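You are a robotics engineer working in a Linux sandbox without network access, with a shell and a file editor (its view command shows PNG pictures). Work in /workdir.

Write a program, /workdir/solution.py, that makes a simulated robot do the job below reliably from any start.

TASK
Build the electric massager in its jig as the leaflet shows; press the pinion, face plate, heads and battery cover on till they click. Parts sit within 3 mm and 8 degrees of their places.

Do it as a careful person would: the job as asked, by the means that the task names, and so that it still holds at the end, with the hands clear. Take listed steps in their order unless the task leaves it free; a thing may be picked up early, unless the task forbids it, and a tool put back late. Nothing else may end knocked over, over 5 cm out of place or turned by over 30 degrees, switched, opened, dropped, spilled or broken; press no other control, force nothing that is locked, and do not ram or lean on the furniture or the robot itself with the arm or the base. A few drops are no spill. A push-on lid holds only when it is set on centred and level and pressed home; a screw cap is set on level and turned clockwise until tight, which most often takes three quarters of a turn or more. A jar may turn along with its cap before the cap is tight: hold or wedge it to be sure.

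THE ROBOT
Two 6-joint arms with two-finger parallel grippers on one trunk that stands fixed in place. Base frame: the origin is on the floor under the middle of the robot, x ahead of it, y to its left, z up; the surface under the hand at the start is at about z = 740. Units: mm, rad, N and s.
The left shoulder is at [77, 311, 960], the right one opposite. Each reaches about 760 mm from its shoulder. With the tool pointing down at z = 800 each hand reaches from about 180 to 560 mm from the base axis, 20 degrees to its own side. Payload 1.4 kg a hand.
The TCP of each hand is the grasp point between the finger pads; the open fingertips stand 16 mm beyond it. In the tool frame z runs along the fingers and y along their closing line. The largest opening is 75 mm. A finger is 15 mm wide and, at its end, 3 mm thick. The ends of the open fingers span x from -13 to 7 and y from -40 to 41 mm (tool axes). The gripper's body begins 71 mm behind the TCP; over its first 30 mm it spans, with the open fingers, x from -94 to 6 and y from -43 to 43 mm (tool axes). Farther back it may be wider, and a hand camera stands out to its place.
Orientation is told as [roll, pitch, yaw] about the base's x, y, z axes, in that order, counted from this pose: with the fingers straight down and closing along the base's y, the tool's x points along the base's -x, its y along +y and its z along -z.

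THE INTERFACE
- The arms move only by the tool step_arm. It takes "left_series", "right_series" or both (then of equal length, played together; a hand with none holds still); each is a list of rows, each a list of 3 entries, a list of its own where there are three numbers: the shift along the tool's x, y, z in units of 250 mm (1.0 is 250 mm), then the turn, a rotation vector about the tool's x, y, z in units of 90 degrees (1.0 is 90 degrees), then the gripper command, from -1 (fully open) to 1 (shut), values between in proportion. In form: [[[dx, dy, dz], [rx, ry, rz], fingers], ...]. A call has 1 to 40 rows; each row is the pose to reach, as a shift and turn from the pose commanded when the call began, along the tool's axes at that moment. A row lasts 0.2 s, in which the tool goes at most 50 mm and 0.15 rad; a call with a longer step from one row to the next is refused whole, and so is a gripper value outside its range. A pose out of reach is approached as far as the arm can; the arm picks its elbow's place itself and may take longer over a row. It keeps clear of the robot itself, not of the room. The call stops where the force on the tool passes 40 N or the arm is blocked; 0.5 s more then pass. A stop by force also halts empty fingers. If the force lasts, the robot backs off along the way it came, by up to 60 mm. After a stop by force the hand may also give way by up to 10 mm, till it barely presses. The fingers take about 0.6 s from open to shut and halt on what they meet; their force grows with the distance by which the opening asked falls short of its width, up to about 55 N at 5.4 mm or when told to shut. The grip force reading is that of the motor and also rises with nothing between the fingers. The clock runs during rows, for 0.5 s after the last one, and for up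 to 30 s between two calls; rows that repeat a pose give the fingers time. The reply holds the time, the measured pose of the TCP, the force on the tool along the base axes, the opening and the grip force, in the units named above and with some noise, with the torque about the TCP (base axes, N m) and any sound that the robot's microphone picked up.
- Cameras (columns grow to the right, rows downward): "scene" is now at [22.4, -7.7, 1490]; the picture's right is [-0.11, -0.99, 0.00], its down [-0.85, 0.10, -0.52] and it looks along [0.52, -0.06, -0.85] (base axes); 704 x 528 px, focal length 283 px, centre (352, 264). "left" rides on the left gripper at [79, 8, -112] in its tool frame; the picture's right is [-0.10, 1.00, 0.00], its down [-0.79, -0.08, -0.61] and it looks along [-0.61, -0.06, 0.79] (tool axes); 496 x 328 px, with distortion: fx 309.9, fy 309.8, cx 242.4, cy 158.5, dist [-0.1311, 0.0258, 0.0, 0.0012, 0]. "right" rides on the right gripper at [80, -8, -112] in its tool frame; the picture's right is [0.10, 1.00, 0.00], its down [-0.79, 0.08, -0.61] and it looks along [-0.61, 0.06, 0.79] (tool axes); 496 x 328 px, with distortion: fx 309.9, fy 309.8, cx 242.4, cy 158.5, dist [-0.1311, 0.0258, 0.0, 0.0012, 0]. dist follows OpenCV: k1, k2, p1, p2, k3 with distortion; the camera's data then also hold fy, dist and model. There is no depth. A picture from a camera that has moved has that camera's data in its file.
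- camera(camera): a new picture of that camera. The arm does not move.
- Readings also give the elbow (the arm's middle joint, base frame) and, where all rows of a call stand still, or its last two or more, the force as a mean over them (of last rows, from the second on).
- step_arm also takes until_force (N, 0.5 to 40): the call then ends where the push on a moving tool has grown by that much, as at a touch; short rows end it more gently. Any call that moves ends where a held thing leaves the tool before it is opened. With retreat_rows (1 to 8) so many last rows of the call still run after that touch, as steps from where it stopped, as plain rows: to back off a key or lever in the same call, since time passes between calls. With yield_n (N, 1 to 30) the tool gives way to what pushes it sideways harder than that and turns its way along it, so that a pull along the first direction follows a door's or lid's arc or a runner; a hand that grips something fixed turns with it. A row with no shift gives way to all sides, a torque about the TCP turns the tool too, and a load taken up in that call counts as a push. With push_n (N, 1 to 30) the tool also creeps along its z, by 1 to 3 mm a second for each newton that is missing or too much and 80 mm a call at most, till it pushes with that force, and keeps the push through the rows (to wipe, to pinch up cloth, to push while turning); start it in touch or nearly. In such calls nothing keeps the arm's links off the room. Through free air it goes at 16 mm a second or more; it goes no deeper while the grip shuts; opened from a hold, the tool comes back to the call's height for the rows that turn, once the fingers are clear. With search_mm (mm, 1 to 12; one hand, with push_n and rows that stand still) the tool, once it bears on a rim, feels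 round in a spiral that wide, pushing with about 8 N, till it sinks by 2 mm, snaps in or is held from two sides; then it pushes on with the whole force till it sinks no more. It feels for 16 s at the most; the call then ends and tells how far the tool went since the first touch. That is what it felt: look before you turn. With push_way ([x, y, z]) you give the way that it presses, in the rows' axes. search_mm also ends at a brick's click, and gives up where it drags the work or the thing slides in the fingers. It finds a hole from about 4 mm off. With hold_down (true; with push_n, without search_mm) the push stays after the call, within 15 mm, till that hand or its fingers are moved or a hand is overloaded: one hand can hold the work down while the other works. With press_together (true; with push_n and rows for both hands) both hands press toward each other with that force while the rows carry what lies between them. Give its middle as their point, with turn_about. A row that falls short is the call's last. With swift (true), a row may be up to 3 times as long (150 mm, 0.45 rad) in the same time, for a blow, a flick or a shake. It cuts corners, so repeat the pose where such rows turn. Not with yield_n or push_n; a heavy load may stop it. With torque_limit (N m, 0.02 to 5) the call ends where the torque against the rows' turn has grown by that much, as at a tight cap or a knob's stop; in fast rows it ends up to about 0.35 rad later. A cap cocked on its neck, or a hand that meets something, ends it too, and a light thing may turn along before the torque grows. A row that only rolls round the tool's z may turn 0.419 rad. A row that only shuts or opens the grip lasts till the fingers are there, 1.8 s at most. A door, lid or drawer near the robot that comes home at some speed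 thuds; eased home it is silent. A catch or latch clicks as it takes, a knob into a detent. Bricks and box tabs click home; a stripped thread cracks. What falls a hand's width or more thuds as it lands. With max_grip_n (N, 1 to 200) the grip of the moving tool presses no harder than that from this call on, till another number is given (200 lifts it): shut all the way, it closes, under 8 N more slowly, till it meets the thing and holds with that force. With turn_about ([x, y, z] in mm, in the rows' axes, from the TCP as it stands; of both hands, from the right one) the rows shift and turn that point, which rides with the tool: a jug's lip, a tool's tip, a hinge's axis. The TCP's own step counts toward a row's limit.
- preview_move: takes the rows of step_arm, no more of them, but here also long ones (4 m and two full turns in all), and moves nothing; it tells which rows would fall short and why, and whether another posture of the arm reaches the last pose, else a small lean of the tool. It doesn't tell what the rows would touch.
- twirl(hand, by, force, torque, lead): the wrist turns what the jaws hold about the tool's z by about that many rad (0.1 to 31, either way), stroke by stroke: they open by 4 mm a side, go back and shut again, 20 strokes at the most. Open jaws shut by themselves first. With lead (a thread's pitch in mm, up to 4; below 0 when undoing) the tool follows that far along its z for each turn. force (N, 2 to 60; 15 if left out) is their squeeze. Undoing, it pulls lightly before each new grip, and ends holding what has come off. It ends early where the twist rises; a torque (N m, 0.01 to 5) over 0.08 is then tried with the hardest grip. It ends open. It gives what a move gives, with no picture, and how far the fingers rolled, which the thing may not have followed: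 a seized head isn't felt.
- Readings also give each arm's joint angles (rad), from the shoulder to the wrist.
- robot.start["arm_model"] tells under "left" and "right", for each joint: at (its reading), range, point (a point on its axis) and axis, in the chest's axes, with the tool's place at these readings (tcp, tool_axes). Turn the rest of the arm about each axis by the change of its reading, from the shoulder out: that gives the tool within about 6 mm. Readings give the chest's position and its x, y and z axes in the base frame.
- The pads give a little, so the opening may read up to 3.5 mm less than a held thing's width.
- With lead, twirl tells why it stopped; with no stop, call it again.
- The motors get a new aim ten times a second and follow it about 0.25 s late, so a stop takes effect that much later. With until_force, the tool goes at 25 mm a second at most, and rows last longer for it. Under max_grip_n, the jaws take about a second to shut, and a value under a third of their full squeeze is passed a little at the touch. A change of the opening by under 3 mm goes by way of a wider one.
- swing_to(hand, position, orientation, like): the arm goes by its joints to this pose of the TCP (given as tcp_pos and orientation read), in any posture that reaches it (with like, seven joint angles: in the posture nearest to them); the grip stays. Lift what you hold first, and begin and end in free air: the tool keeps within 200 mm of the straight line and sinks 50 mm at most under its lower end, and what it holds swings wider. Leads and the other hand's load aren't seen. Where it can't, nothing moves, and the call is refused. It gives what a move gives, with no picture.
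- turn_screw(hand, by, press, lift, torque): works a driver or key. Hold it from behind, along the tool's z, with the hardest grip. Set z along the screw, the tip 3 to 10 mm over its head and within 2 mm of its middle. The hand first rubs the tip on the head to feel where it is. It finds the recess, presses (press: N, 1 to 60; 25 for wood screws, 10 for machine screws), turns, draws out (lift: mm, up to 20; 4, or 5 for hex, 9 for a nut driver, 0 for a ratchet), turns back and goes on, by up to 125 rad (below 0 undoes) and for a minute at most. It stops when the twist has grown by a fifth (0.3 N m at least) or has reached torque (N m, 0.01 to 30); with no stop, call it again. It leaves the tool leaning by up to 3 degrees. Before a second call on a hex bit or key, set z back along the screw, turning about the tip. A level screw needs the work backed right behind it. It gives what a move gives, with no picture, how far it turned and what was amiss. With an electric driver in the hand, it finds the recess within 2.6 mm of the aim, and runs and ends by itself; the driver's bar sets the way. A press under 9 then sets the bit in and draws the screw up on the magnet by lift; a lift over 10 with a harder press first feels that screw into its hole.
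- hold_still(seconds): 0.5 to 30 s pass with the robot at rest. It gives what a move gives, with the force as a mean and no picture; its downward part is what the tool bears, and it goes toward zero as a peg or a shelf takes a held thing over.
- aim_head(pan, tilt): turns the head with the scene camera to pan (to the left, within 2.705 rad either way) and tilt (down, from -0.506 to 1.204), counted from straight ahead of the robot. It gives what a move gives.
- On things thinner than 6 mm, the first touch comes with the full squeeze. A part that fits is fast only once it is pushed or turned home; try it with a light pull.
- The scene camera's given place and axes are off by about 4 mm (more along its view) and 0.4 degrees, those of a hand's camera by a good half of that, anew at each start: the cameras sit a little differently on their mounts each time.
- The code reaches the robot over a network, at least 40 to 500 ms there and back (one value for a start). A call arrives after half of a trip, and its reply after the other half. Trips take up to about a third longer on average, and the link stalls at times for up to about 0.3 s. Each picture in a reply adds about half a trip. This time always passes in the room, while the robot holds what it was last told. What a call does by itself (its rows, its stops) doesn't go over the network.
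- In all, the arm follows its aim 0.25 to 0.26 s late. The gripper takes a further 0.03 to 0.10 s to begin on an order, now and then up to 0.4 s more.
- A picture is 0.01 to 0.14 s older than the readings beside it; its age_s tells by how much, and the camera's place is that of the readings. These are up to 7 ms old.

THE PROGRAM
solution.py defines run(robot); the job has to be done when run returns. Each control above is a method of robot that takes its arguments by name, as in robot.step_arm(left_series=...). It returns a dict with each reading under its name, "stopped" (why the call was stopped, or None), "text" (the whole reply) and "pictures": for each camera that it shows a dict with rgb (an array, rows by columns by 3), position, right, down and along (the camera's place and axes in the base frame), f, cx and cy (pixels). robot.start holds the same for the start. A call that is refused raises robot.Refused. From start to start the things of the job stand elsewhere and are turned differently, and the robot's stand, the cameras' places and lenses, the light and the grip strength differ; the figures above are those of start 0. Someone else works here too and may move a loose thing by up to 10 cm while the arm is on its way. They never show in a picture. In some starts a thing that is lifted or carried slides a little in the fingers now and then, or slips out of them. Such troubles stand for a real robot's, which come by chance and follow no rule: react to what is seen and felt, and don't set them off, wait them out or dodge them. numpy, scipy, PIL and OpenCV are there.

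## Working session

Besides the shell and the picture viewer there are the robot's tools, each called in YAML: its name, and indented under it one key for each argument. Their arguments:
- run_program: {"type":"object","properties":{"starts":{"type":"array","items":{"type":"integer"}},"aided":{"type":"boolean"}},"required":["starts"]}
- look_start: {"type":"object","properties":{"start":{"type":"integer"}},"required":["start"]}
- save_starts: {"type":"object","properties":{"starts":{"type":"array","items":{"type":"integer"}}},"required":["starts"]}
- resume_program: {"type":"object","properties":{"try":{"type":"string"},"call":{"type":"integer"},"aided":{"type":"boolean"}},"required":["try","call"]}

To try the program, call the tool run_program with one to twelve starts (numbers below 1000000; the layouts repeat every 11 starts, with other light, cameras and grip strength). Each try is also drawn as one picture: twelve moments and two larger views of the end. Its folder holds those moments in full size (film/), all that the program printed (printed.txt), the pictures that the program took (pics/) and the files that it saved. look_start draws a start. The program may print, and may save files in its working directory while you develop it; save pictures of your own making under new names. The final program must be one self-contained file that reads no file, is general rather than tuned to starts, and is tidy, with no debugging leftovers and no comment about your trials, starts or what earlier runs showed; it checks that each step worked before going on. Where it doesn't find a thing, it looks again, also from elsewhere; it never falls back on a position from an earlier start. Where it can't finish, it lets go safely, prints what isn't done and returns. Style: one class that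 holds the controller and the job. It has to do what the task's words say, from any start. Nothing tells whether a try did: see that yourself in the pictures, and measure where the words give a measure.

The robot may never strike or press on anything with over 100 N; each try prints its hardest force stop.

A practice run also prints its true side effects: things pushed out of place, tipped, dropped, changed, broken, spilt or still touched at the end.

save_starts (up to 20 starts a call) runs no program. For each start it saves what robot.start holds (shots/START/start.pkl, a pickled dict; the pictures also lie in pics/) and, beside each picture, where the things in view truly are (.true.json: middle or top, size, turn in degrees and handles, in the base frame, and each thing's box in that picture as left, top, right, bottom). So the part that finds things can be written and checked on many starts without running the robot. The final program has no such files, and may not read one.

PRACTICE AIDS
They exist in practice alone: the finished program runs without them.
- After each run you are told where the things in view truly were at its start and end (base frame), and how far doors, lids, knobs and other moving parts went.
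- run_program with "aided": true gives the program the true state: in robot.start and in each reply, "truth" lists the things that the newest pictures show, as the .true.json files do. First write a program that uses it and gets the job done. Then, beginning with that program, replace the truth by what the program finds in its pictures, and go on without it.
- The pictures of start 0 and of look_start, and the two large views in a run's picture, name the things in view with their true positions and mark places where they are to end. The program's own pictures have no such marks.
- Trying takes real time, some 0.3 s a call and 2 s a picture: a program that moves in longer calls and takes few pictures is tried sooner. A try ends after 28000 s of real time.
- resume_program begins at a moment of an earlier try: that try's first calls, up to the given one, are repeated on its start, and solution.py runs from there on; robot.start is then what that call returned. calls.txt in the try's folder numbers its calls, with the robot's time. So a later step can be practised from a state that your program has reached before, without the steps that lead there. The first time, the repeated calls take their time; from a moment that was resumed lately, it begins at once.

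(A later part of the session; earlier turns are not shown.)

run_program:
  starts: [124,125,126,127,128,129,130,131,132,133,135,156]

```text
start 124: the program ran to its end; ended at 798 s after 350 calls; force stops 0; side effects: none; picture: runs/038_start124/film.png
truly, at the start (base frame, mm): small motor middle [393.0, 194.0, 760.0], turned -154.0 degrees; nylon gear middle [637.0, 159.0, 753.0], turned -103.0 degrees; nylon gear middle [626.0, 246.0, 753.0], turned 131.0 degrees; nylon gear middle [476.0, 73.0, 753.0], turned 165.0 degrees; nylon gear middle [469.0, 14.0, 753.0], turned 57.0 degrees; battery pack middle [449.0, 195.0, 749.0], turned 27.0 degrees; switch module middle [703.0, 248.0, 749.0], turned -164.0 degrees; brass pinion middle [654.0, 412.0, 746.0], turned 161.0 degrees; face plate middle [770.0, -198.0, 749.0], turned 93.0 degrees; massage head middle [475.0, -51.0, 752.0], turned 20.0 degrees; massage head middle [395.0, -31.0, 752.0], turned 123.0 degrees; massage head middle [553.0, -319.0, 752.0], turned -111.0 degrees; massage head middle [499.0, -107.0, 752.0], turned 72.0 degrees; battery cover middle [473.0, -313.0, 751.0], turned -63.0 degrees; massager housing middle [590.0, -14.0, 775.0], turned -90.0 degrees
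truly, at the end (base frame, mm): battery pack middle [591.0, -53.0, 787.0], turned 90.0 degrees; switch module middle [591.0, -76.0, 787.0], turned 90.0 degrees; face plate middle [590.0, 13.0, 806.0], turned 90.0 degrees; massage head middle [608.0, -5.0, 818.0], turned 0.0 degrees; massage head middle [572.0, 31.0, 818.0], turned -177.0 degrees; massage head middle [572.0, -5.0, 818.0], turned -140.0 degrees; massage head middle [608.0, 31.0, 818.0], turned 151.0 degrees; battery cover middle [590.0, -64.0, 789.0], turned -90.0 degrees
The massager is built.

start 125: the program ran to its end; ended at 1207 s after 451 calls; force stops 0; side effects: none; picture: runs/038_start125/film.png
truly, at the start (base frame, mm): small motor middle [661.0, 35.0, 760.0], turned 110.0 degrees; nylon gear middle [526.0, -151.0, 753.0], turned 8.0 degrees; nylon gear middle [539.0, 29.0, 753.0], turned 129.0 degrees; nylon gear middle [301.0, -253.0, 753.0], turned 154.0 degrees; nylon gear middle [451.0, 124.0, 753.0], turned -122.0 degrees; battery pack middle [353.0, -26.0, 749.0], turned -113.0 degrees; switch module middle [678.0, -50.0, 749.0], turned -155.0 degrees; brass pinion middle [354.0, -242.0, 746.0], turned -124.0 degrees; face plate middle [520.0, -546.0, 749.0], turned 175.0 degrees; massage head middle [440.0, -162.0, 752.0], turned -147.0 degrees; massage head middle [383.0, -193.0, 752.0], turned -61.0 degrees; massage head middle [584.0, -346.0, 752.0], turned -75.0 degrees; massage head middle [360.0, -630.0, 752.0], turned -20.0 degrees; battery cover middle [546.0, -659.0, 751.0], turned 122.0 degrees; massager housing middle [440.0, -314.0, 775.0], turned -90.0 degrees
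truly, at the end (base frame, mm): face plate middle [440.0, -286.0, 806.0], turned 180.0 degrees; massage head middle [422.0, -268.0, 818.0], turned 163.0 degrees; massage head middle [458.0, -304.0, 818.0], turned -172.0 degrees; massage head middle [458.0, -268.0, 818.0], turned -76.0 degrees; massage head middle [422.0, -304.0, 818.0], turned 0.0 degrees; battery cover middle [440.0, -363.0, 789.0], turned -90.0 degrees; massager housing middle [440.0, -314.0, 775.0], turned -90.0 degrees; scrap tray middle [410.0, 635.0, 760.0], turned -90.0 degrees; brass thumb nut middle [410.0, 795.0, 788.0], turned -90.0 degrees
The massager is built.

start 126: the program ran to its end; ended at 722 s after 347 calls; force stops 0; side effects: none; picture: runs/038_start126/film.png
truly, at the start (base frame, mm): small motor middle [339.0, 237.0, 760.0], turned 174.0 degrees; nylon gear middle [582.0, 188.0, 753.0], turned -72.0 degrees; nylon gear middle [403.0, 51.0, 753.0], turned 41.0 degrees; nylon gear middle [562.0, 114.0, 753.0], turned 101.0 degrees; nylon gear middle [635.0, 249.0, 753.0], turned -180.0 degrees; battery pack middle [410.0, 196.0, 749.0], turned -165.0 degrees; switch module middle [563.0, 391.0, 749.0], turned 147.0 degrees; brass pinion middle [529.0, 293.0, 746.0], turned -64.0 degrees; face plate middle [381.0, -118.0, 749.0], turned 149.0 degrees; massage head middle [428.0, -398.0, 752.0], turned 8.0 degrees; massage head middle [580.0, -362.0, 752.0], turned -9.0 degrees; massage head middle [463.0, -295.0, 752.0], turned 98.0 degrees; massage head middle [462.0, 60.0, 752.0], turned -50.0 degrees; battery cover middle [394.0, -273.0, 751.0], turned -102.0 degrees; massager housing middle [540.0, -64.0, 775.0], turned -90.0 degrees
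truly, at the end (base frame, mm): switch module middle [540.0, -125.0, 787.0], turned -90.0 degrees; face plate middle [540.0, -35.0, 806.0], turned 180.0 degrees; massage head middle [522.0, -53.0, 818.0], turned 128.0 degrees; massage head middle [523.0, -17.0, 818.0], turned -38.0 degrees; massage head middle [558.0, -53.0, 818.0], turned 139.0 degrees; massage head middle [559.0, -18.0, 818.0], turned -59.0 degrees; battery cover middle [540.0, -112.0, 789.0], turned -90.0 degrees
The massager is built.

start 127: the program ran to its end; ended at 731 s after 323 calls; force stops 0; side effects: none; picture: runs/038_start127/film.png
truly, at the start (base frame, mm): small motor middle [570.0, 105.0, 760.0], turned -58.0 degrees; nylon gear middle [673.0, 39.0, 753.0], turned 91.0 degrees; nylon gear middle [593.0, 249.0, 753.0], turned 11.0 degrees; nylon gear middle [505.0, 370.0, 753.0], turned -166.0 degrees; nylon gear middle [431.0, 111.0, 753.0], turned -163.0 degrees; battery pack middle [635.0, -26.0, 749.0], turned -60.0 degrees; switch module middle [460.0, 180.0, 749.0], turned -151.0 degrees; brass pinion middle [672.0, 178.0, 746.0], turned 81.0 degrees; face plate middle [362.0, -289.0, 749.0], turned 102.0 degrees; massage head middle [461.0, 13.0, 752.0], turned 169.0 degrees; massage head middle [442.0, -87.0, 752.0], turned 102.0 degrees; massage head middle [647.0, -110.0, 752.0], turned 104.0 degrees; massage head middle [549.0, -227.0, 752.0], turned -70.0 degrees; battery cover middle [380.0, -398.0, 751.0], turned -156.0 degrees; massager housing middle [540.0, -64.0, 775.0], turned -90.0 degrees
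truly, at the end (base frame, mm): nylon gear middle [522.0, -53.0, 800.0], turned 120.0 degrees; nylon gear middle [558.0, -54.0, 800.0], turned 31.0 degrees; nylon gear middle [522.0, -17.0, 800.0], turned -177.0 degrees; battery pack middle [540.0, -102.0, 787.0], turned 89.0 degrees; face plate middle [540.0, -35.0, 806.0], turned 180.0 degrees; massage head middle [558.0, -54.0, 818.0], turned 110.0 degrees; massage head middle [558.0, -17.0, 818.0], turned 93.0 degrees; massage head middle [522.0, -17.0, 818.0], turned 73.0 degrees; massage head middle [522.0, -53.0, 818.0], turned 30.0 degrees; battery cover middle [540.0, -112.0, 789.0], turned -90.0 degrees
The massager is built.

start 128: the program ran to its end; ended at 711 s after 339 calls; force stops 0; side effects: none; picture: runs/038_start128/film.png
truly, at the start (base frame, mm): small motor middle [381.0, 58.0, 760.0], turned -34.0 degrees; nylon gear middle [598.0, 112.0, 753.0], turned 113.0 degrees; nylon gear middle [474.0, 88.0, 753.0], turned -77.0 degrees; nylon gear middle [476.0, 305.0, 753.0], turned 115.0 degrees; nylon gear middle [410.0, 116.0, 753.0], turned -48.0 degrees; battery pack middle [406.0, -38.0, 749.0], turned 118.0 degrees; switch module middle [503.0, 1.0, 749.0], turned -116.0 degrees; brass pinion middle [595.0, -2.0, 746.0], turned -50.0 degrees; face plate middle [422.0, -191.0, 749.0], turned 88.0 degrees; massage head middle [563.0, -239.0, 752.0], turned -51.0 degrees; massage head middle [527.0, -532.0, 752.0], turned -117.0 degrees; massage head middle [589.0, -339.0, 752.0], turned 64.0 degrees; massage head middle [523.0, -375.0, 752.0], turned -10.0 degrees; battery cover middle [371.0, -494.0, 751.0], turned -96.0 degrees; massager housing middle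 [540.0, -114.0, 775.0], turned -90.0 degrees
truly, at the end (base frame, mm): nylon gear middle [523.0, -67.0, 800.0], turned 123.0 degrees; nylon gear middle [559.0, -103.0, 800.0], turned -86.0 degrees; nylon gear middle [523.0, -102.0, 800.0], turned 144.0 degrees; nylon gear middle [559.0, -67.0, 800.0], turned -55.0 degrees; brass pinion middle [541.0, -85.0, 793.0], turned -68.0 degrees; face plate middle [541.0, -85.0, 806.0], turned 180.0 degrees; massage head middle [559.0, -67.0, 818.0], turned 22.0 degrees; massage head middle [523.0, -102.0, 818.0], turned -7.0 degrees; massage head middle [523.0, -67.0, 818.0], turned 55.0 degrees; massage head middle [559.0, -103.0, 818.0], turned -18.0 degrees; battery cover middle [540.0, -162.0, 789.0], turned 90.0 degrees
The massager is built.

start 129: the program ran to its end; ended at 756 s after 337 calls; force stops 0; side effects: none; picture: runs/038_start129/film.png
truly, at the start (base frame, mm): small motor middle [339.0, 141.0, 760.0], turned 173.0 degrees; nylon gear middle [367.0, 283.0, 753.0], turned 111.0 degrees; nylon gear middle [459.0, 206.0, 753.0], turned -37.0 degrees; nylon gear middle [454.0, 116.0, 753.0], turned -1.0 degrees; nylon gear middle [652.0, 97.0, 753.0], turned 83.0 degrees; battery pack middle [621.0, 326.0, 749.0], turned -87.0 degrees; switch module middle [540.0, 232.0, 749.0], turned 44.0 degrees; brass pinion middle [453.0, -60.0, 746.0], turned 170.0 degrees; face plate middle [601.0, -199.0, 749.0], turned -102.0 degrees; massage head middle [672.0, -72.0, 752.0], turned 72.0 degrees; massage head middle [408.0, -307.0, 752.0], turned -95.0 degrees; massage head middle [632.0, -3.0, 752.0], turned -174.0 degrees; massage head middle [393.0, 136.0, 752.0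], turned -121.0 degrees; battery cover middle [384.0, -140.0, 751.0], turned -135.0 degrees; massager housing middle [540.0, 36.0, 775.0], turned -90.0 degrees
truly, at the end (base frame, mm): battery pack middle [540.0, -1.0, 787.0], turned -90.0 degrees; face plate middle [540.0, 65.0, 806.0], turned -91.0 degrees; massage head middle [523.0, 83.0, 818.0], turned -9.0 degrees; massage head middle [559.0, 47.0, 818.0], turned -26.0 degrees; massage head middle [523.0, 47.0, 818.0], turned -163.0 degrees; massage head middle [559.0, 83.0, 818.0], turned -72.0 degrees; battery cover middle [540.0, -12.0, 789.0], turned -90.0 degrees
The massager is built.

start 130: the program ran to its end; ended at 678 s after 319 calls; force stops 0; side effects: none; picture: runs/038_start130/film.png
truly, at the start (base frame, mm): small motor middle [483.0, 294.0, 760.0], turned 92.0 degrees; nylon gear middle [557.0, 368.0, 753.0], turned 163.0 degrees; nylon gear middle [295.0, 185.0, 753.0], turned -8.0 degrees; nylon gear middle [434.0, 351.0, 753.0], turned 157.0 degrees; nylon gear middle [352.0, 270.0, 753.0], turned 120.0 degrees; battery pack middle [287.0, 116.0, 749.0], turned -1.0 degrees; switch module middle [302.0, 428.0, 749.0], turned -28.0 degrees; brass pinion middle [408.0, 198.0, 746.0], turned -176.0 degrees; face plate middle [551.0, -83.0, 749.0], turned 174.0 degrees; massage head middle [360.0, 124.0, 752.0], turned 118.0 degrees; massage head middle [324.0, 42.0, 752.0], turned -30.0 degrees; massage head middle [572.0, 148.0, 752.0], turned 173.0 degrees; massage head middle [562.0, -183.0, 752.0], turned 162.0 degrees; battery cover middle [569.0, -296.0, 751.0], turned -75.0 degrees; massager housing middle [490.0, 86.0, 775.0], turned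 -90.0 degrees
truly, at the end (base frame, mm): battery pack middle [491.0, 49.0, 787.0], turned 90.0 degrees; switch module middle [490.0, 26.0, 787.0], turned -90.0 degrees; face plate middle [491.0, 115.0, 806.0], turned 179.0 degrees; massage head middle [473.0, 133.0, 818.0], turned 138.0 degrees; massage head middle [509.0, 133.0, 818.0], turned -41.0 degrees; massage head middle [509.0, 97.0, 818.0], turned 92.0 degrees; massage head middle [473.0, 97.0, 818.0], turned 161.0 degrees; battery cover middle [490.0, 38.0, 789.0], turned 90.0 degrees; massager housing middle [491.0, 87.0, 775.0], turned -90.0 degrees
The massager is built.

start 131: the program ran to its end; ended at 670 s after 333 calls; force stops 0; side effects: none; picture: runs/038_start131/film.png
truly, at the start (base frame, mm): small motor middle [303.0, 247.0, 760.0], turned 115.0 degrees; nylon gear middle [584.0, 251.0, 753.0], turned -109.0 degrees; nylon gear middle [675.0, 473.0, 753.0], turned 14.0 degrees; nylon gear middle [334.0, 313.0, 753.0], turned -177.0 degrees; nylon gear middle [523.0, 301.0, 753.0], turned -131.0 degrees; battery pack middle [583.0, 141.0, 749.0], turned 178.0 degrees; switch module middle [404.0, 394.0, 749.0], turned -150.0 degrees; brass pinion middle [579.0, 350.0, 746.0], turned -142.0 degrees; face plate middle [497.0, -78.0, 749.0], turned -175.0 degrees; massage head middle [375.0, 188.0, 752.0], turned -137.0 degrees; massage head middle [396.0, -48.0, 752.0], turned -164.0 degrees; massage head middle [428.0, 205.0, 752.0], turned 114.0 degrees; massage head middle [404.0, -241.0, 752.0], turned -167.0 degrees; battery cover middle [474.0, -220.0, 751.0], turned 13.0 degrees; massager housing middle [490.0, 86.0, 775.0], turned -90.0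 degrees
truly, at the end (base frame, mm): battery pack middle [490.0, 49.0, 787.0], turned 89.0 degrees; face plate middle [491.0, 115.0, 806.0], turned 180.0 degrees; massage head middle [473.0, 133.0, 818.0], turned 143.0 degrees; massage head middle [509.0, 133.0, 818.0], turned -174.0 degrees; massage head middle [508.0, 97.0, 818.0], turned 135.0 degrees; massage head middle [472.0, 98.0, 818.0], turned -68.0 degrees; battery cover middle [490.0, 38.0, 789.0], turned 90.0 degrees; massager housing middle [490.0, 87.0, 775.0], turned -91.0 degrees
The massager is built.

start 132: the program ran to its end; ended at 706 s after 327 calls; force stops 0; side effects: none; picture: runs/038_start132/film.png
truly, at the start (base frame, mm): small motor middle [628.0, 167.0, 760.0], turned -177.0 degrees; nylon gear middle [495.0, 313.0, 753.0], turned 103.0 degrees; nylon gear middle [556.0, 179.0, 753.0], turned 162.0 degrees; nylon gear middle [383.0, 51.0, 753.0], turned 90.0 degrees; nylon gear middle [503.0, 389.0, 753.0], turned -75.0 degrees; battery pack middle [462.0, 242.0, 749.0], turned 163.0 degrees; switch module middle [430.0, 409.0, 749.0], turned 44.0 degrees; brass pinion middle [632.0, 309.0, 746.0], turned -24.0 degrees; face plate middle [581.0, -172.0, 749.0], turned -36.0 degrees; massage head middle [546.0, -290.0, 752.0], turned 109.0 degrees; massage head middle [330.0, -326.0, 752.0], turned 51.0 degrees; massage head middle [354.0, -263.0, 752.0], turned 100.0 degrees; massage head middle [602.0, -304.0, 752.0], turned -68.0 degrees; battery cover middle [413.0, -169.0, 751.0], turned -2.0 degrees; massager housing middle [540.0, -14.0, 775.0], turned -90.0 degrees
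truly, at the end (base frame, mm): battery pack middle [540.0, -51.0, 787.0], turned -90.0 degrees; switch module middle [539.0, -74.0, 787.0], turned -91.0 degrees; face plate middle [541.0, 15.0, 806.0], turned -1.0 degrees; massage head middle [523.0, 34.0, 818.0], turned 89.0 degrees; massage head middle [523.0, -2.0, 818.0], turned 40.0 degrees; massage head middle [558.0, -3.0, 818.0], turned 80.0 degrees; massage head middle [559.0, 33.0, 818.0], turned -69.0 degrees; battery cover middle [540.0, -62.0, 789.0], turned 90.0 degrees
The massager is built.

start 133: the program ran to its end; ended at 686 s after 310 calls; force stops 0; side effects: none; picture: runs/038_start133/film.png
truly, at the start (base frame, mm): small motor middle [406.0, -184.0, 760.0], turned 175.0 degrees; nylon gear middle [456.0, -37.0, 753.0], turned -66.0 degrees; nylon gear middle [701.0, 357.0, 753.0], turned -75.0 degrees; nylon gear middle [560.0, -174.0, 753.0], turned -28.0 degrees; nylon gear middle [554.0, 330.0, 753.0], turned -123.0 degrees; battery pack middle [619.0, 259.0, 749.0], turned 28.0 degrees; switch module middle [455.0, 57.0, 749.0], turned 99.0 degrees; brass pinion middle [648.0, -20.0, 746.0], turned -29.0 degrees; face plate middle [687.0, -244.0, 749.0], turned 80.0 degrees; massage head middle [435.0, -111.0, 752.0], turned -164.0 degrees; massage head middle [398.0, 38.0, 752.0], turned 78.0 degrees; massage head middle [499.0, -127.0, 752.0], turned -148.0 degrees; massage head middle [469.0, -239.0, 752.0], turned -167.0 degrees; battery cover middle [503.0, -360.0, 751.0], turned -51.0 degrees; massager housing middle [540.0, -14.0, 775.0], turned -90.0 degrees
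truly, at the end (base frame, mm): battery pack middle [541.0, -51.0, 787.0], turned 90.0 degrees; switch module middle [541.0, -74.0, 787.0], turned 89.0 degrees; face plate middle [541.0, 15.0, 806.0], turned 89.0 degrees; massage head middle [559.0, 33.0, 819.0], turned -95.0 degrees; massage head middle [559.0, -3.0, 818.0], turned -12.0 degrees; massage head middle [523.0, 33.0, 818.0], turned 103.0 degrees; massage head middle [523.0, -3.0, 818.0], turned -177.0 degrees; battery cover middle [540.0, -62.0, 789.0], turned 90.0 degrees
The massager is built.

start 135: the program ran to its end; ended at 834 s after 364 calls; force stops 0; side effects: none; picture: runs/038_start135/film.png
truly, at the start (base frame, mm): small motor middle [393.0, 194.0, 760.0], turned -154.0 degrees; nylon gear middle [637.0, 159.0, 753.0], turned -103.0 degrees; nylon gear middle [626.0, 246.0, 753.0], turned 131.0 degrees; nylon gear middle [476.0, 73.0, 753.0], turned 165.0 degrees; nylon gear middle [469.0, 14.0, 753.0], turned 57.0 degrees; battery pack middle [449.0, 195.0, 749.0], turned 27.0 degrees; switch module middle [703.0, 248.0, 749.0], turned -164.0 degrees; brass pinion middle [653.0, 412.0, 746.0], turned 161.0 degrees; face plate middle [770.0, -197.0, 749.0], turned 94.0 degrees; massage head middle [475.0, -51.0, 752.0], turned 20.0 degrees; massage head middle [395.0, -30.0, 752.0], turned 123.0 degrees; massage head middle [553.0, -319.0, 752.0], turned -111.0 degrees; massage head middle [499.0, -106.0, 752.0], turned 72.0 degrees; battery cover middle [473.0, -313.0, 751.0], turned -63.0 degrees; massager housing middle [590.0, -14.0, 775.0], turned -90.0 degrees
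truly, at the end (base frame, mm): battery pack middle [590.0, -53.0, 787.0], turned 90.0 degrees; switch module middle [590.0, -76.0, 787.0], turned 90.0 degrees; face plate middle [590.0, 13.0, 806.0], turned 0.0 degrees; massage head middle [608.0, 31.0, 818.0], turned 57.0 degrees; massage head middle [572.0, 31.0, 818.0], turned 177.0 degrees; massage head middle [572.0, -5.0, 819.0], turned -110.0 degrees; massage head middle [608.0, -5.0, 819.0], turned 133.0 degrees; battery cover middle [590.0, -64.0, 789.0], turned -90.0 degrees
The massager is built.

start 156: the program ran to its end; ended at 819 s after 401 calls; force stops 0; side effects: none; picture: runs/038_start156/film.png
truly, at the start (base frame, mm): small motor middle [524.0, 222.0, 760.0], turned -76.0 degrees; nylon gear middle [736.0, 376.0, 753.0], turned 104.0 degrees; nylon gear middle [587.0, 309.0, 753.0], turned 170.0 degrees; nylon gear middle [385.0, 62.0, 753.0], turned -16.0 degrees; nylon gear middle [441.0, 270.0, 753.0], turned -8.0 degrees; battery pack middle [509.0, -53.0, 749.0], turned -65.0 degrees; switch module middle [650.0, 485.0, 749.0], turned 12.0 degrees; face plate middle [650.0, -95.0, 749.0], turned 134.0 degrees; massage head middle [382.0, -15.0, 752.0], turned -8.0 degrees; massage head middle [546.0, -152.0, 752.0], turned 136.0 degrees; massage head middle [479.0, -120.0, 752.0], turned 33.0 degrees; massage head middle [464.0, 4.0, 752.0], turned 166.0 degrees; battery cover middle [496.0, -286.0, 751.0], turned 23.0 degrees
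truly, at the end (base frame, mm): battery pack middle [591.0, 47.0, 787.0], turned -90.0 degrees; switch module middle [590.0, 24.0, 787.0], turned 91.0 degrees; face plate middle [590.0, 113.0, 806.0], turned -180.0 degrees; massage head middle [608.0, 95.0, 818.0], turned 33.0 degrees; massage head middle [572.0, 95.0, 818.0], turned 138.0 degrees; massage head middle [572.0, 131.0, 818.0], turned 74.0 degrees; massage head middle [608.0, 131.0, 818.0], turned 167.0 degrees; battery cover middle [590.0, 36.0, 789.0], turned 90.0 degrees
The massager is built.
```

View /workdir/runs/038_start125/film.png

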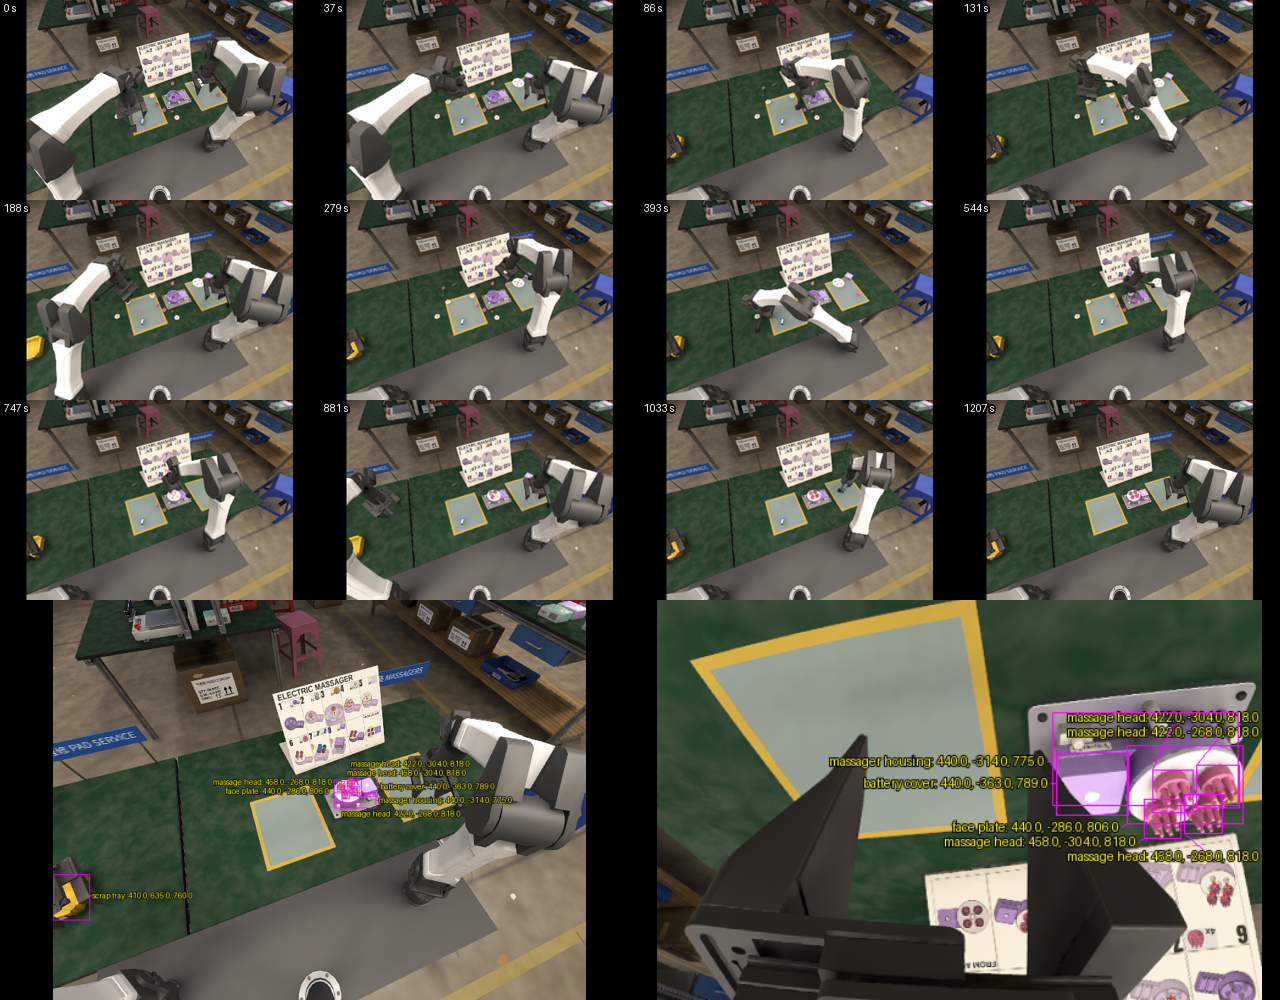

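```bash
cd /workdir && ls runs/038_start125 && cat an40.py && python3 an40.py 'runs/038_*' | head -40; head -5 runs/038_start125/calls.txt | cut -c1-250
```

```text
calls.txt
film
film.png
pics
printed.txt
solution.py
import sys,glob,re,pickle,collections
from devwrap import records
for d in sorted(glob.glob(sys.argv[1])):
    try:
        out=[]
        for n,(name,kw,r) in enumerate(records(d)):
            for l in r.get('text','').split('\n'):
                if not re.match(r'(left|right)_[a-z_ ]+:|time_s|chest|head pan|(left|right) joints allow|heard|stops so far',l) and l.strip() and name!='camera' and name!='start':
                    out.append((n,l[:150]))
        out=[o for o in out if 'left the tool' not in o[1]]
        if out: print(d,len(out),out[:6])
    except FileNotFoundError: pass
1 2.2 s step_arm
2 3.4 s swing_to
3 9.0 s step_arm
4 11.3 s step_arm
5 12.6 s swing_to
```

```bash
cd /workdir && ls runs/038_start125/pics | sed 's/.png//' | grep -v json | tr '\n' ' ' | fold -w 200; echo; awk '{printf "%s:%s:%s ", $1,$2,substr($4,1,2)}' runs/038_start125/calls.txt | fold -w 200; cat rp.py | head -30
```

```text
000_left 000_right 000_scene 009_scene 012_left 015_left 018_left 021_left 023_left 026_left 030_right 033_right 036_right 039_right 042_right 045_right 048_right 051_right 054_right 057_right 060_rig
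ht 062_right 066_right 069_right 073_left 075_left 078_left 080_left 083_left 086_right 089_right 091_right 095_left 097_left 100_left 102_left 106_right 108_right 111_right 113_right 116_right 118_ri
ght 122_left 124_left 126_left 129_left 131_left 133_left 136_left 146_left 149_right 151_right 155_right 156_right 158_right 162_right 168_right 173_right 179_right 180_right 185_right 191_right 196_
right 205_right 207_right 209_right 212_right 214_right 222_right 224_right 227_right 230_right 237_right 239_right 241_right 243_right 247_right 249_right 256_right 259_right 261_right 263_right 266_
right 268_right 276_right 278_right 280_right 282_right 285_right 287_right 295_right 297_right 299_right 301_right 304_right 306_right 310_right 311_right 320_right 322_right 326_right 328_right 330_
right 339_right 341_right 345_right 347_right 356_right 358_right 361_right 364_right 373_right 375_right 378_left 381_left 383_left 385_left 387_left 389_left 391_left 395_right 397_right 399_right 4
01_right 404_right 406_right 416_right 418_right 420_right 422_right 424_right 426_right 434_right 437_right 439_right 441_right 443_right 446_right 448_right 450_right 458_right 460_right 463_right 4
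66_right 468_right 474_right 476_right 478_right 480_right 489_right 491_right 493_right 496_right 498_right 
1:2.2:st 2:3.4:sw 3:9.0:st 4:11.3:st 5:12.6:sw 6:15.8:st 7:16.3:ca 8:25.0:st 9:25.4:ca 10:30.1:st 11:30.6:ca 12:36.9:st 13:37.4:ca 14:42.9:st 15:43.3:ca 16:46.8:st 17:47.2:ca 18:52.7:st 19:53.2:ca 20:
62.9:st 21:66.3:st 22:66.8:ca 23:71.8:st 24:72.2:ca 25:79.0:st 26:79.4:ca 27:86.0:st 28:86.5:ca 29:93.0:st 30:93.5:ca 31:99.5:st 32:100.0:ca 33:110.5:st 34:111.0:ca 35:116.7:st 36:117.1:ca 37:123.2:st
 38:123.7:ca 39:131.2:st 40:131.7:ca 41:138.7:st 42:139.1:ca 43:145.5:st 44:146.0:ca 45:154.9:st 46:155.3:ca 47:163.8:st 48:164.3:ca 49:171.8:st 50:175.6:st 51:176.1:ca 52:181.0:st 53:181.6:ca 54:188.
3:st 55:188.8:ca 56:196.2:st 57:196.6:ca 58:204.7:st 59:205.1:ca 60:211.5:st 61:214.3:st 62:214.7:ca 63:220.0:st 64:220.5:ca 65:225.9:st 66:226.3:ca 67:232.0:st 68:236.1:st 69:236.6:ca 70:242.5:st 71:
243.0:ca 72:247.9:st 73:248.4:ca 74:256.0:st 75:256.4:ca 76:263.4:st 77:267.7:st 78:268.2:ca 79:273.7:st 80:274.2:ca 81:278.9:st 82:279.3:ca 83:286.0:st 84:286.4:ca 85:294.9:st 86:295.4:ca 87:302.9:st
 88:303.4:ca 89:310.0:st 90:313.4:st 91:313.8:ca 92:317.9:st 93:318.4:ca 94:326.8:st 95:327.3:ca 96:333.7:st 97:334.2:ca 98:341.7:st 99:342.1:ca 100:346.9:st 101:347.3:ca 102:351.5:st 103:351.9:ca 104
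:353.8:st 105:359.2:st 106:363.0:st 107:364.7:st 108:366.3:st 109:367.6:st 110:368.9:st 111:371.9:st 112:372.4:ca 113:379.8:st 114:386.4:st 115:386.9:ca 116:390.5:st 117:390.9:ca 118:392.7:st 119:398.
5:st 120:398.9:ca 121:399.6:ca 122:403.3:st 123:403.7:ca 124:408.4:st 125:410.4:st 126:411.9:st 127:412.4:ca 128:413.9:st 129:418.9:st 130:420.8:st 131:422.4:st 132:422.9:ca 133:424.4:st 134:429.3:st 
135:431.3:st 136:432.9:st 137:433.4:ca 138:435.0:st 139:439.9:st 140:441.9:st 141:443.4:st 142:443.9:ca 143:444.6:ca 144:446.1:st 145:450.8:st 146:452.2:st 147:453.9:st 148:454.4:ca 149:456.0:st 150:4
60.3:st 151:461.7:st 152:463.5:st 153:463.9:ca 154:465.4:st 155:469.8:st 156:471.1:st 157:473.0:st 158:473.4:ca 159:474.9:st 160:479.3:st 161:481.3:st 162:482.8:st 163:484.1:st 164:485.5:st 165:488.5:
st 166:488.9:ca 167:493.5:st 168:494.0:ca 169:498.5:st 170:499.0:ca 171:500.8:st 172:505.8:st 173:506.2:ca 174:509.7:st 175:510.2:ca 176:514.7:st 177:516.3:st 178:517.5:st 179:519.1:st 180:522.0:st 18
1:528.4:st 182:528.9:ca 183:533.6:st 184:534.1:ca 185:536.0:st 186:540.4:st 187:540.9:ca 188:544.5:st 189:544.9:ca 190:549.5:st 191:551.3:st 192:552.9:st 193:554.1:st 194:555.6:st 195:558.7:st 196:559
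.1:ca 197:563.5:st 198:564.1:ca 199:568.0:st 200:568.4:ca 201:572.1:st 202:572.6:ca 203:574.6:st 204:579.6:st 205:580.1:ca 206:583.7:st 207:584.2:ca 208:588.8:st 209:590.6:st 210:592.2:st 211:593.4:st
 212:595.0:st 213:598.0:st 214:598.5:ca 215:604.9:st 216:605.3:ca 217:609.1:st 218:609.5:ca 219:613.2:st 220:613.6:ca 221:615.5:st 222:621.6:st 223:622.1:ca 224:625.7:st 225:626.1:ca 226:630.9:st 227:
632.8:st 228:634.4:st 229:635.7:st 230:637.2:st 231:640.2:st 232:640.7:ca 233:646.3:st 234:646.8:ca 235:650.5:st 236:651.0:ca 237:654.6:st 238:655.0:ca 239:656.9:st 240:662.9:st 241:663.4:ca 242:666.9
:st 243:667.3:ca 244:672.1:st 245:674.1:st 246:675.9:st 247:677.1:st 248:678.7:st 249:681.6:st 250:682.0:ca 251:687.4:st 252:687.8:ca 253:691.5:st 254:692.0:ca 255:695.5:st 256:696.0:ca 257:697.9:st 2
58:703.1:st 259:703.6:ca 260:707.0:st 261:707.5:ca 262:712.2:st 263:713.6:st 264:714.1:ca 265:714.8:ca 266:716.3:st 267:720.9:st 268:722.4:st 269:724.0:st 270:725.4:st 271:727.0:st 272:729.9:st 273:73
5.4:st 274:735.9:ca 275:739.9:st 276:740.3:ca 277:742.2:st 278:746.6:st 279:747.0:ca 280:750.5:st 281:751.0:ca 282:754.9:st 283:755.4:ca 284:760.2:st 285:761.7:st 286:763.7:st 287:765.3:st 288:766.6:s
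t 289:768.2:st 290:771.2:st 291:776.0:st 292:776.5:ca 293:780.9:st 294:781.3:ca 295:783.3:st 296:790.9:st 297:791.4:ca 298:794.9:st 299:795.5:ca 300:800.0:st 301:801.6:st 302:803.4:st 303:804.9:st 304
:806.3:st 305:807.7:st 306:810.7:st 307:816.8:st 308:817.3:ca 309:821.8:st 310:822.3:ca 311:824.2:st 312:829.4:st 313:829.8:ca 314:833.4:st 315:833.8:ca 316:838.6:st 317:840.2:st 318:842.1:st 319:843.
7:st 320:845.1:st 321:846.7:st 322:849.7:st 323:854.2:st 324:854.7:ca 325:860.9:st 326:861.4:ca 327:868.6:st 328:874.1:st 329:874.6:ca 330:881.1:st 331:881.5:ca 332:889.0:st 333:889.4:ca 334:894.3:st 
335:894.8:ca 336:901.7:st 337:902.2:ca 338:909.2:st 339:909.7:ca 340:918.2:st 341:918.6:ca 342:924.7:st 343:928.1:st 344:928.5:ca 345:940.7:st 346:941.2:ca 347:945.3:st 348:945.8:ca 349:949.5:st 350:9
49.9:ca 351:951.8:st 352:957.5:st 353:958.0:ca 354:961.5:st 355:961.9:ca 356:966.5:st 357:968.1:st 358:970.1:st 359:971.7:st 360:973.0:st 361:974.6:st 362:977.6:st 363:983.8:st 364:984.2:ca 365:987.9:
st 366:988.4:ca 367:992.0:st 368:992.5:ca 369:996.3:st 370:996.9:ca 371:1000.5:st 372:1001.0:ca 373:1004.6:st 374:1005.0:ca 375:1007.4:st 376:1015.0:st 377:1018.5:st 378:1019.9:st 379:1021.1:st 380:10
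22.6:st 381:1025.6:st 382:1026.1:ca 383:1033.4:st 384:1033.9:ca 385:1037.7:st 386:1038.2:ca 387:1041.8:st 388:1042.2:ca 389:1045.9:st 390:1046.4:ca 391:1048.2:st 392:1054.2:st 393:1054.7:ca 394:1058.4
:st 395:1058.8:ca 396:1062.8:st 397:1063.3:ca 398:1068.0:st 399:1069.4:st 400:1073.0:st 401:1074.5:st 402:1075.8:st 403:1077.4:st 404:1080.5:st 405:1081.0:ca 406:1087.3:st 407:1087.8:ca 408:1091.5:st 
409:1092.0:ca 410:1094.3:st 411:1100.1:st 412:1100.6:ca 413:1104.2:st 414:1104.6:ca 415:1109.4:st 416:1111.0:st 417:1112.2:st 418:1113.8:st 419:1116.8:st 420:1117.4:ca 421:1128.3:st 422:1128.8:ca 423:
1132.4:st 424:1132.9:ca 425:1136.5:st 426:1137.0:ca 427:1139.3:st 428:1147.4:st 429:1151.0:st 430:1152.4:st 431:1153.8:st 432:1155.4:st 433:1158.4:st 434:1158.8:ca 435:1163.7:st 436:1164.1:ca 437:1167
.8:st 438:1168.3:ca 439:1170.2:st 440:1178.7:st 441:1179.1:ca 442:1182.6:st 443:1183.1:ca 444:1189.2:st 445:1190.7:st 446:1192.5:st 447:1194.1:st 448:1195.6:st 449:1197.1:st 450:1200.1:st 451:1206.7:s
t """helpers: picture of record n"""
from devwrap import *
def recs(folder): return list(records(folder))
def pic(R,n):
    while R[n][0]!='camera': n+=1
    name,kw,r=R[n];return r['pictures'][kw['camera']]
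def show(folder,ns,cols=3,path='/workdir/v/m.png',scale=1.0,crop=(0,0,704,528)):
    import mont
    R=recs(folder);ims=[]
    for n in ns:
        im=np.ascontiguousarray(np.asarray(pic(R,n)['rgb'],np.uint8)[::-1,::-1,::-1][crop[1]:crop[3],crop[0]:crop[2]]);cv2.putText(im,str(n),(3,14),0,0.5,(0,255,255),1);ims.append(cv2.resize(im,None,fx=scale,fy=scale))
    mont.mont(ims,path,cols,flip=False)
if __name__=='__main__':
    z=sys.argv[1]=='-z';a=sys.argv[1+z:]
    show(a[0],[int(x) for x in a[1:]],*((4,'/workdir/v/m.png',1.6,(140,128,360,328)) if z else ()))
```

```bash
cd /workdir && python3 - <<'EOF'
import cv2,numpy as np
names="036_right 039_right 042_right 045_right 048_right 051_right 054_right 057_right 060_right 062_right 066_right 069_right 086_right 089_right 091_right 106_right 108_right 111_right 113_right 116_right 118_right 373_right 375_right 395_right 397_right 399_right 401_right 404_right 416_right 418_right".split()
ims=[]
for n in names:
    im=cv2.imread(f'runs/038_start125/pics/{n}.png')[::-1,::-1].copy()
    im=cv2.resize(im,None,fx=0.62,fy=0.62,interpolation=cv2.INTER_AREA)
    cv2.putText(im,n,(3,14),0,0.5,(0,255,255),1);ims.append(im)
rows=[np.hstack(ims[i:i+5]) for i in range(0,30,5)]
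cv2.imwrite('v/m.png',np.vstack(rows))
EOF
```

```text
(no output)
```

View /workdir/v/m.png

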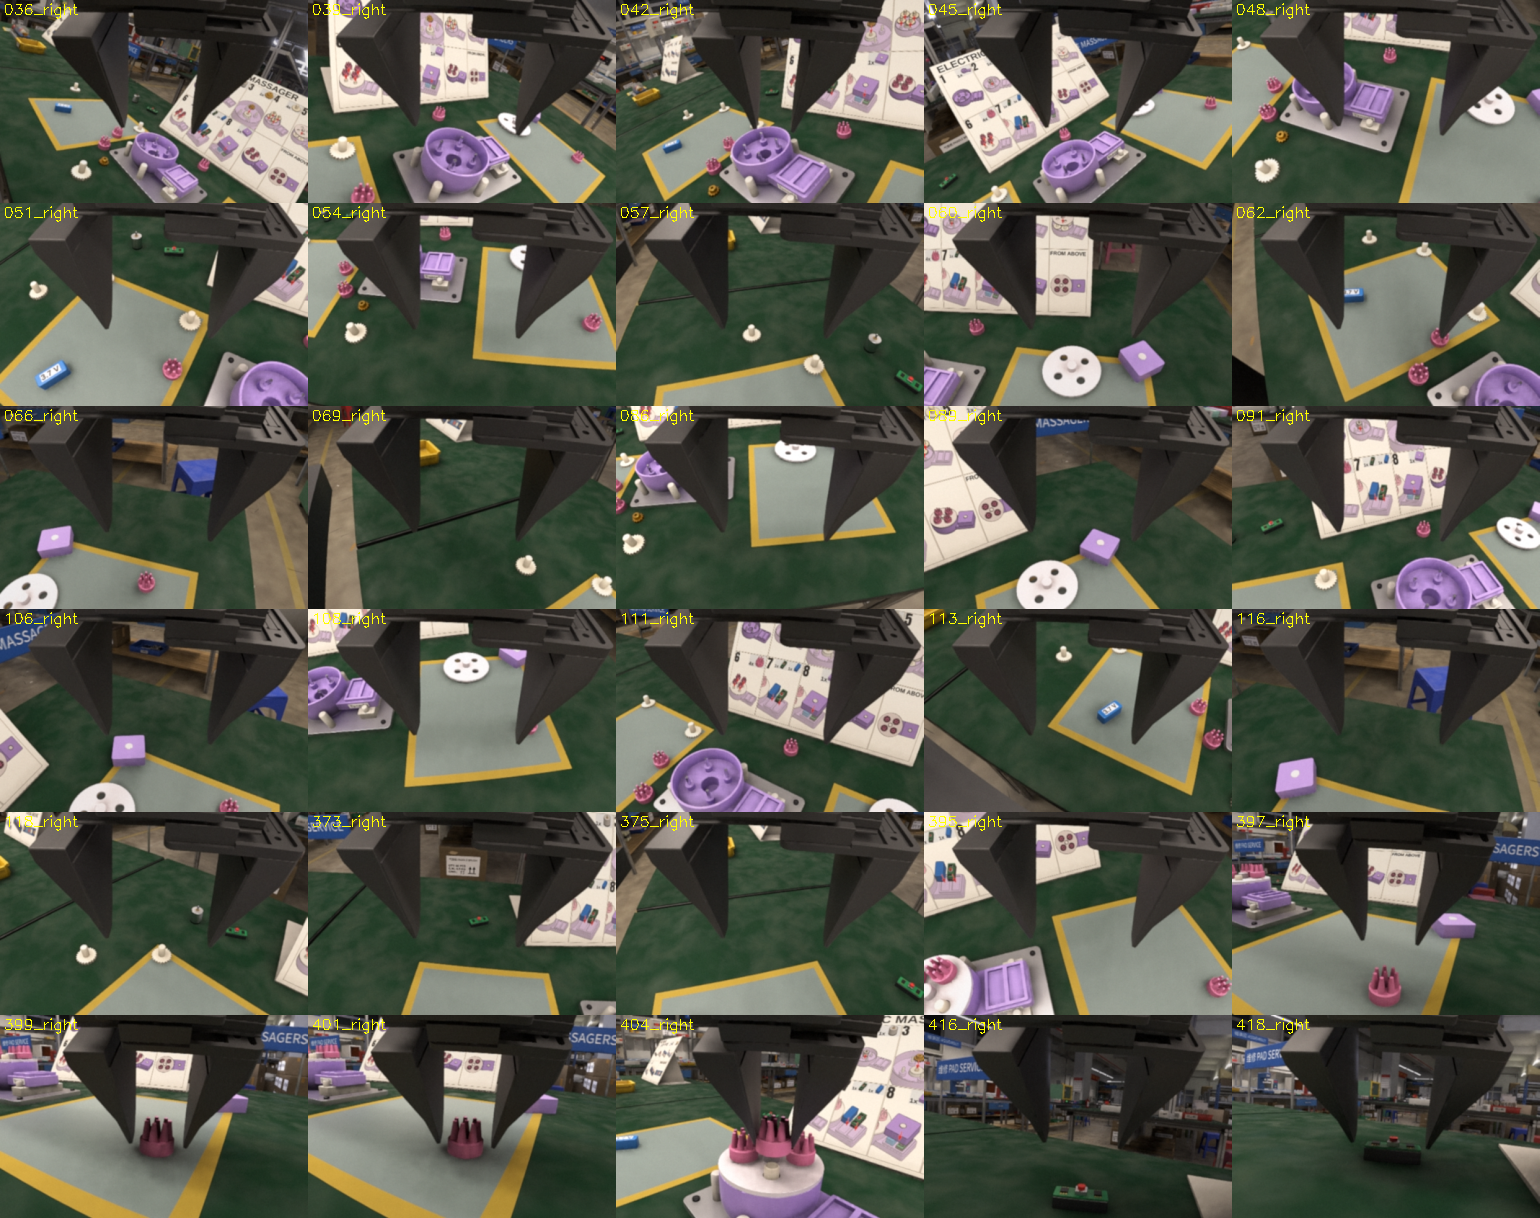

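save_starts:
  starts: [125]

```text
shots/125: start.pkl, pics/000_scene.true.json, pics/000_right.true.json, pics/000_left.true.json
```

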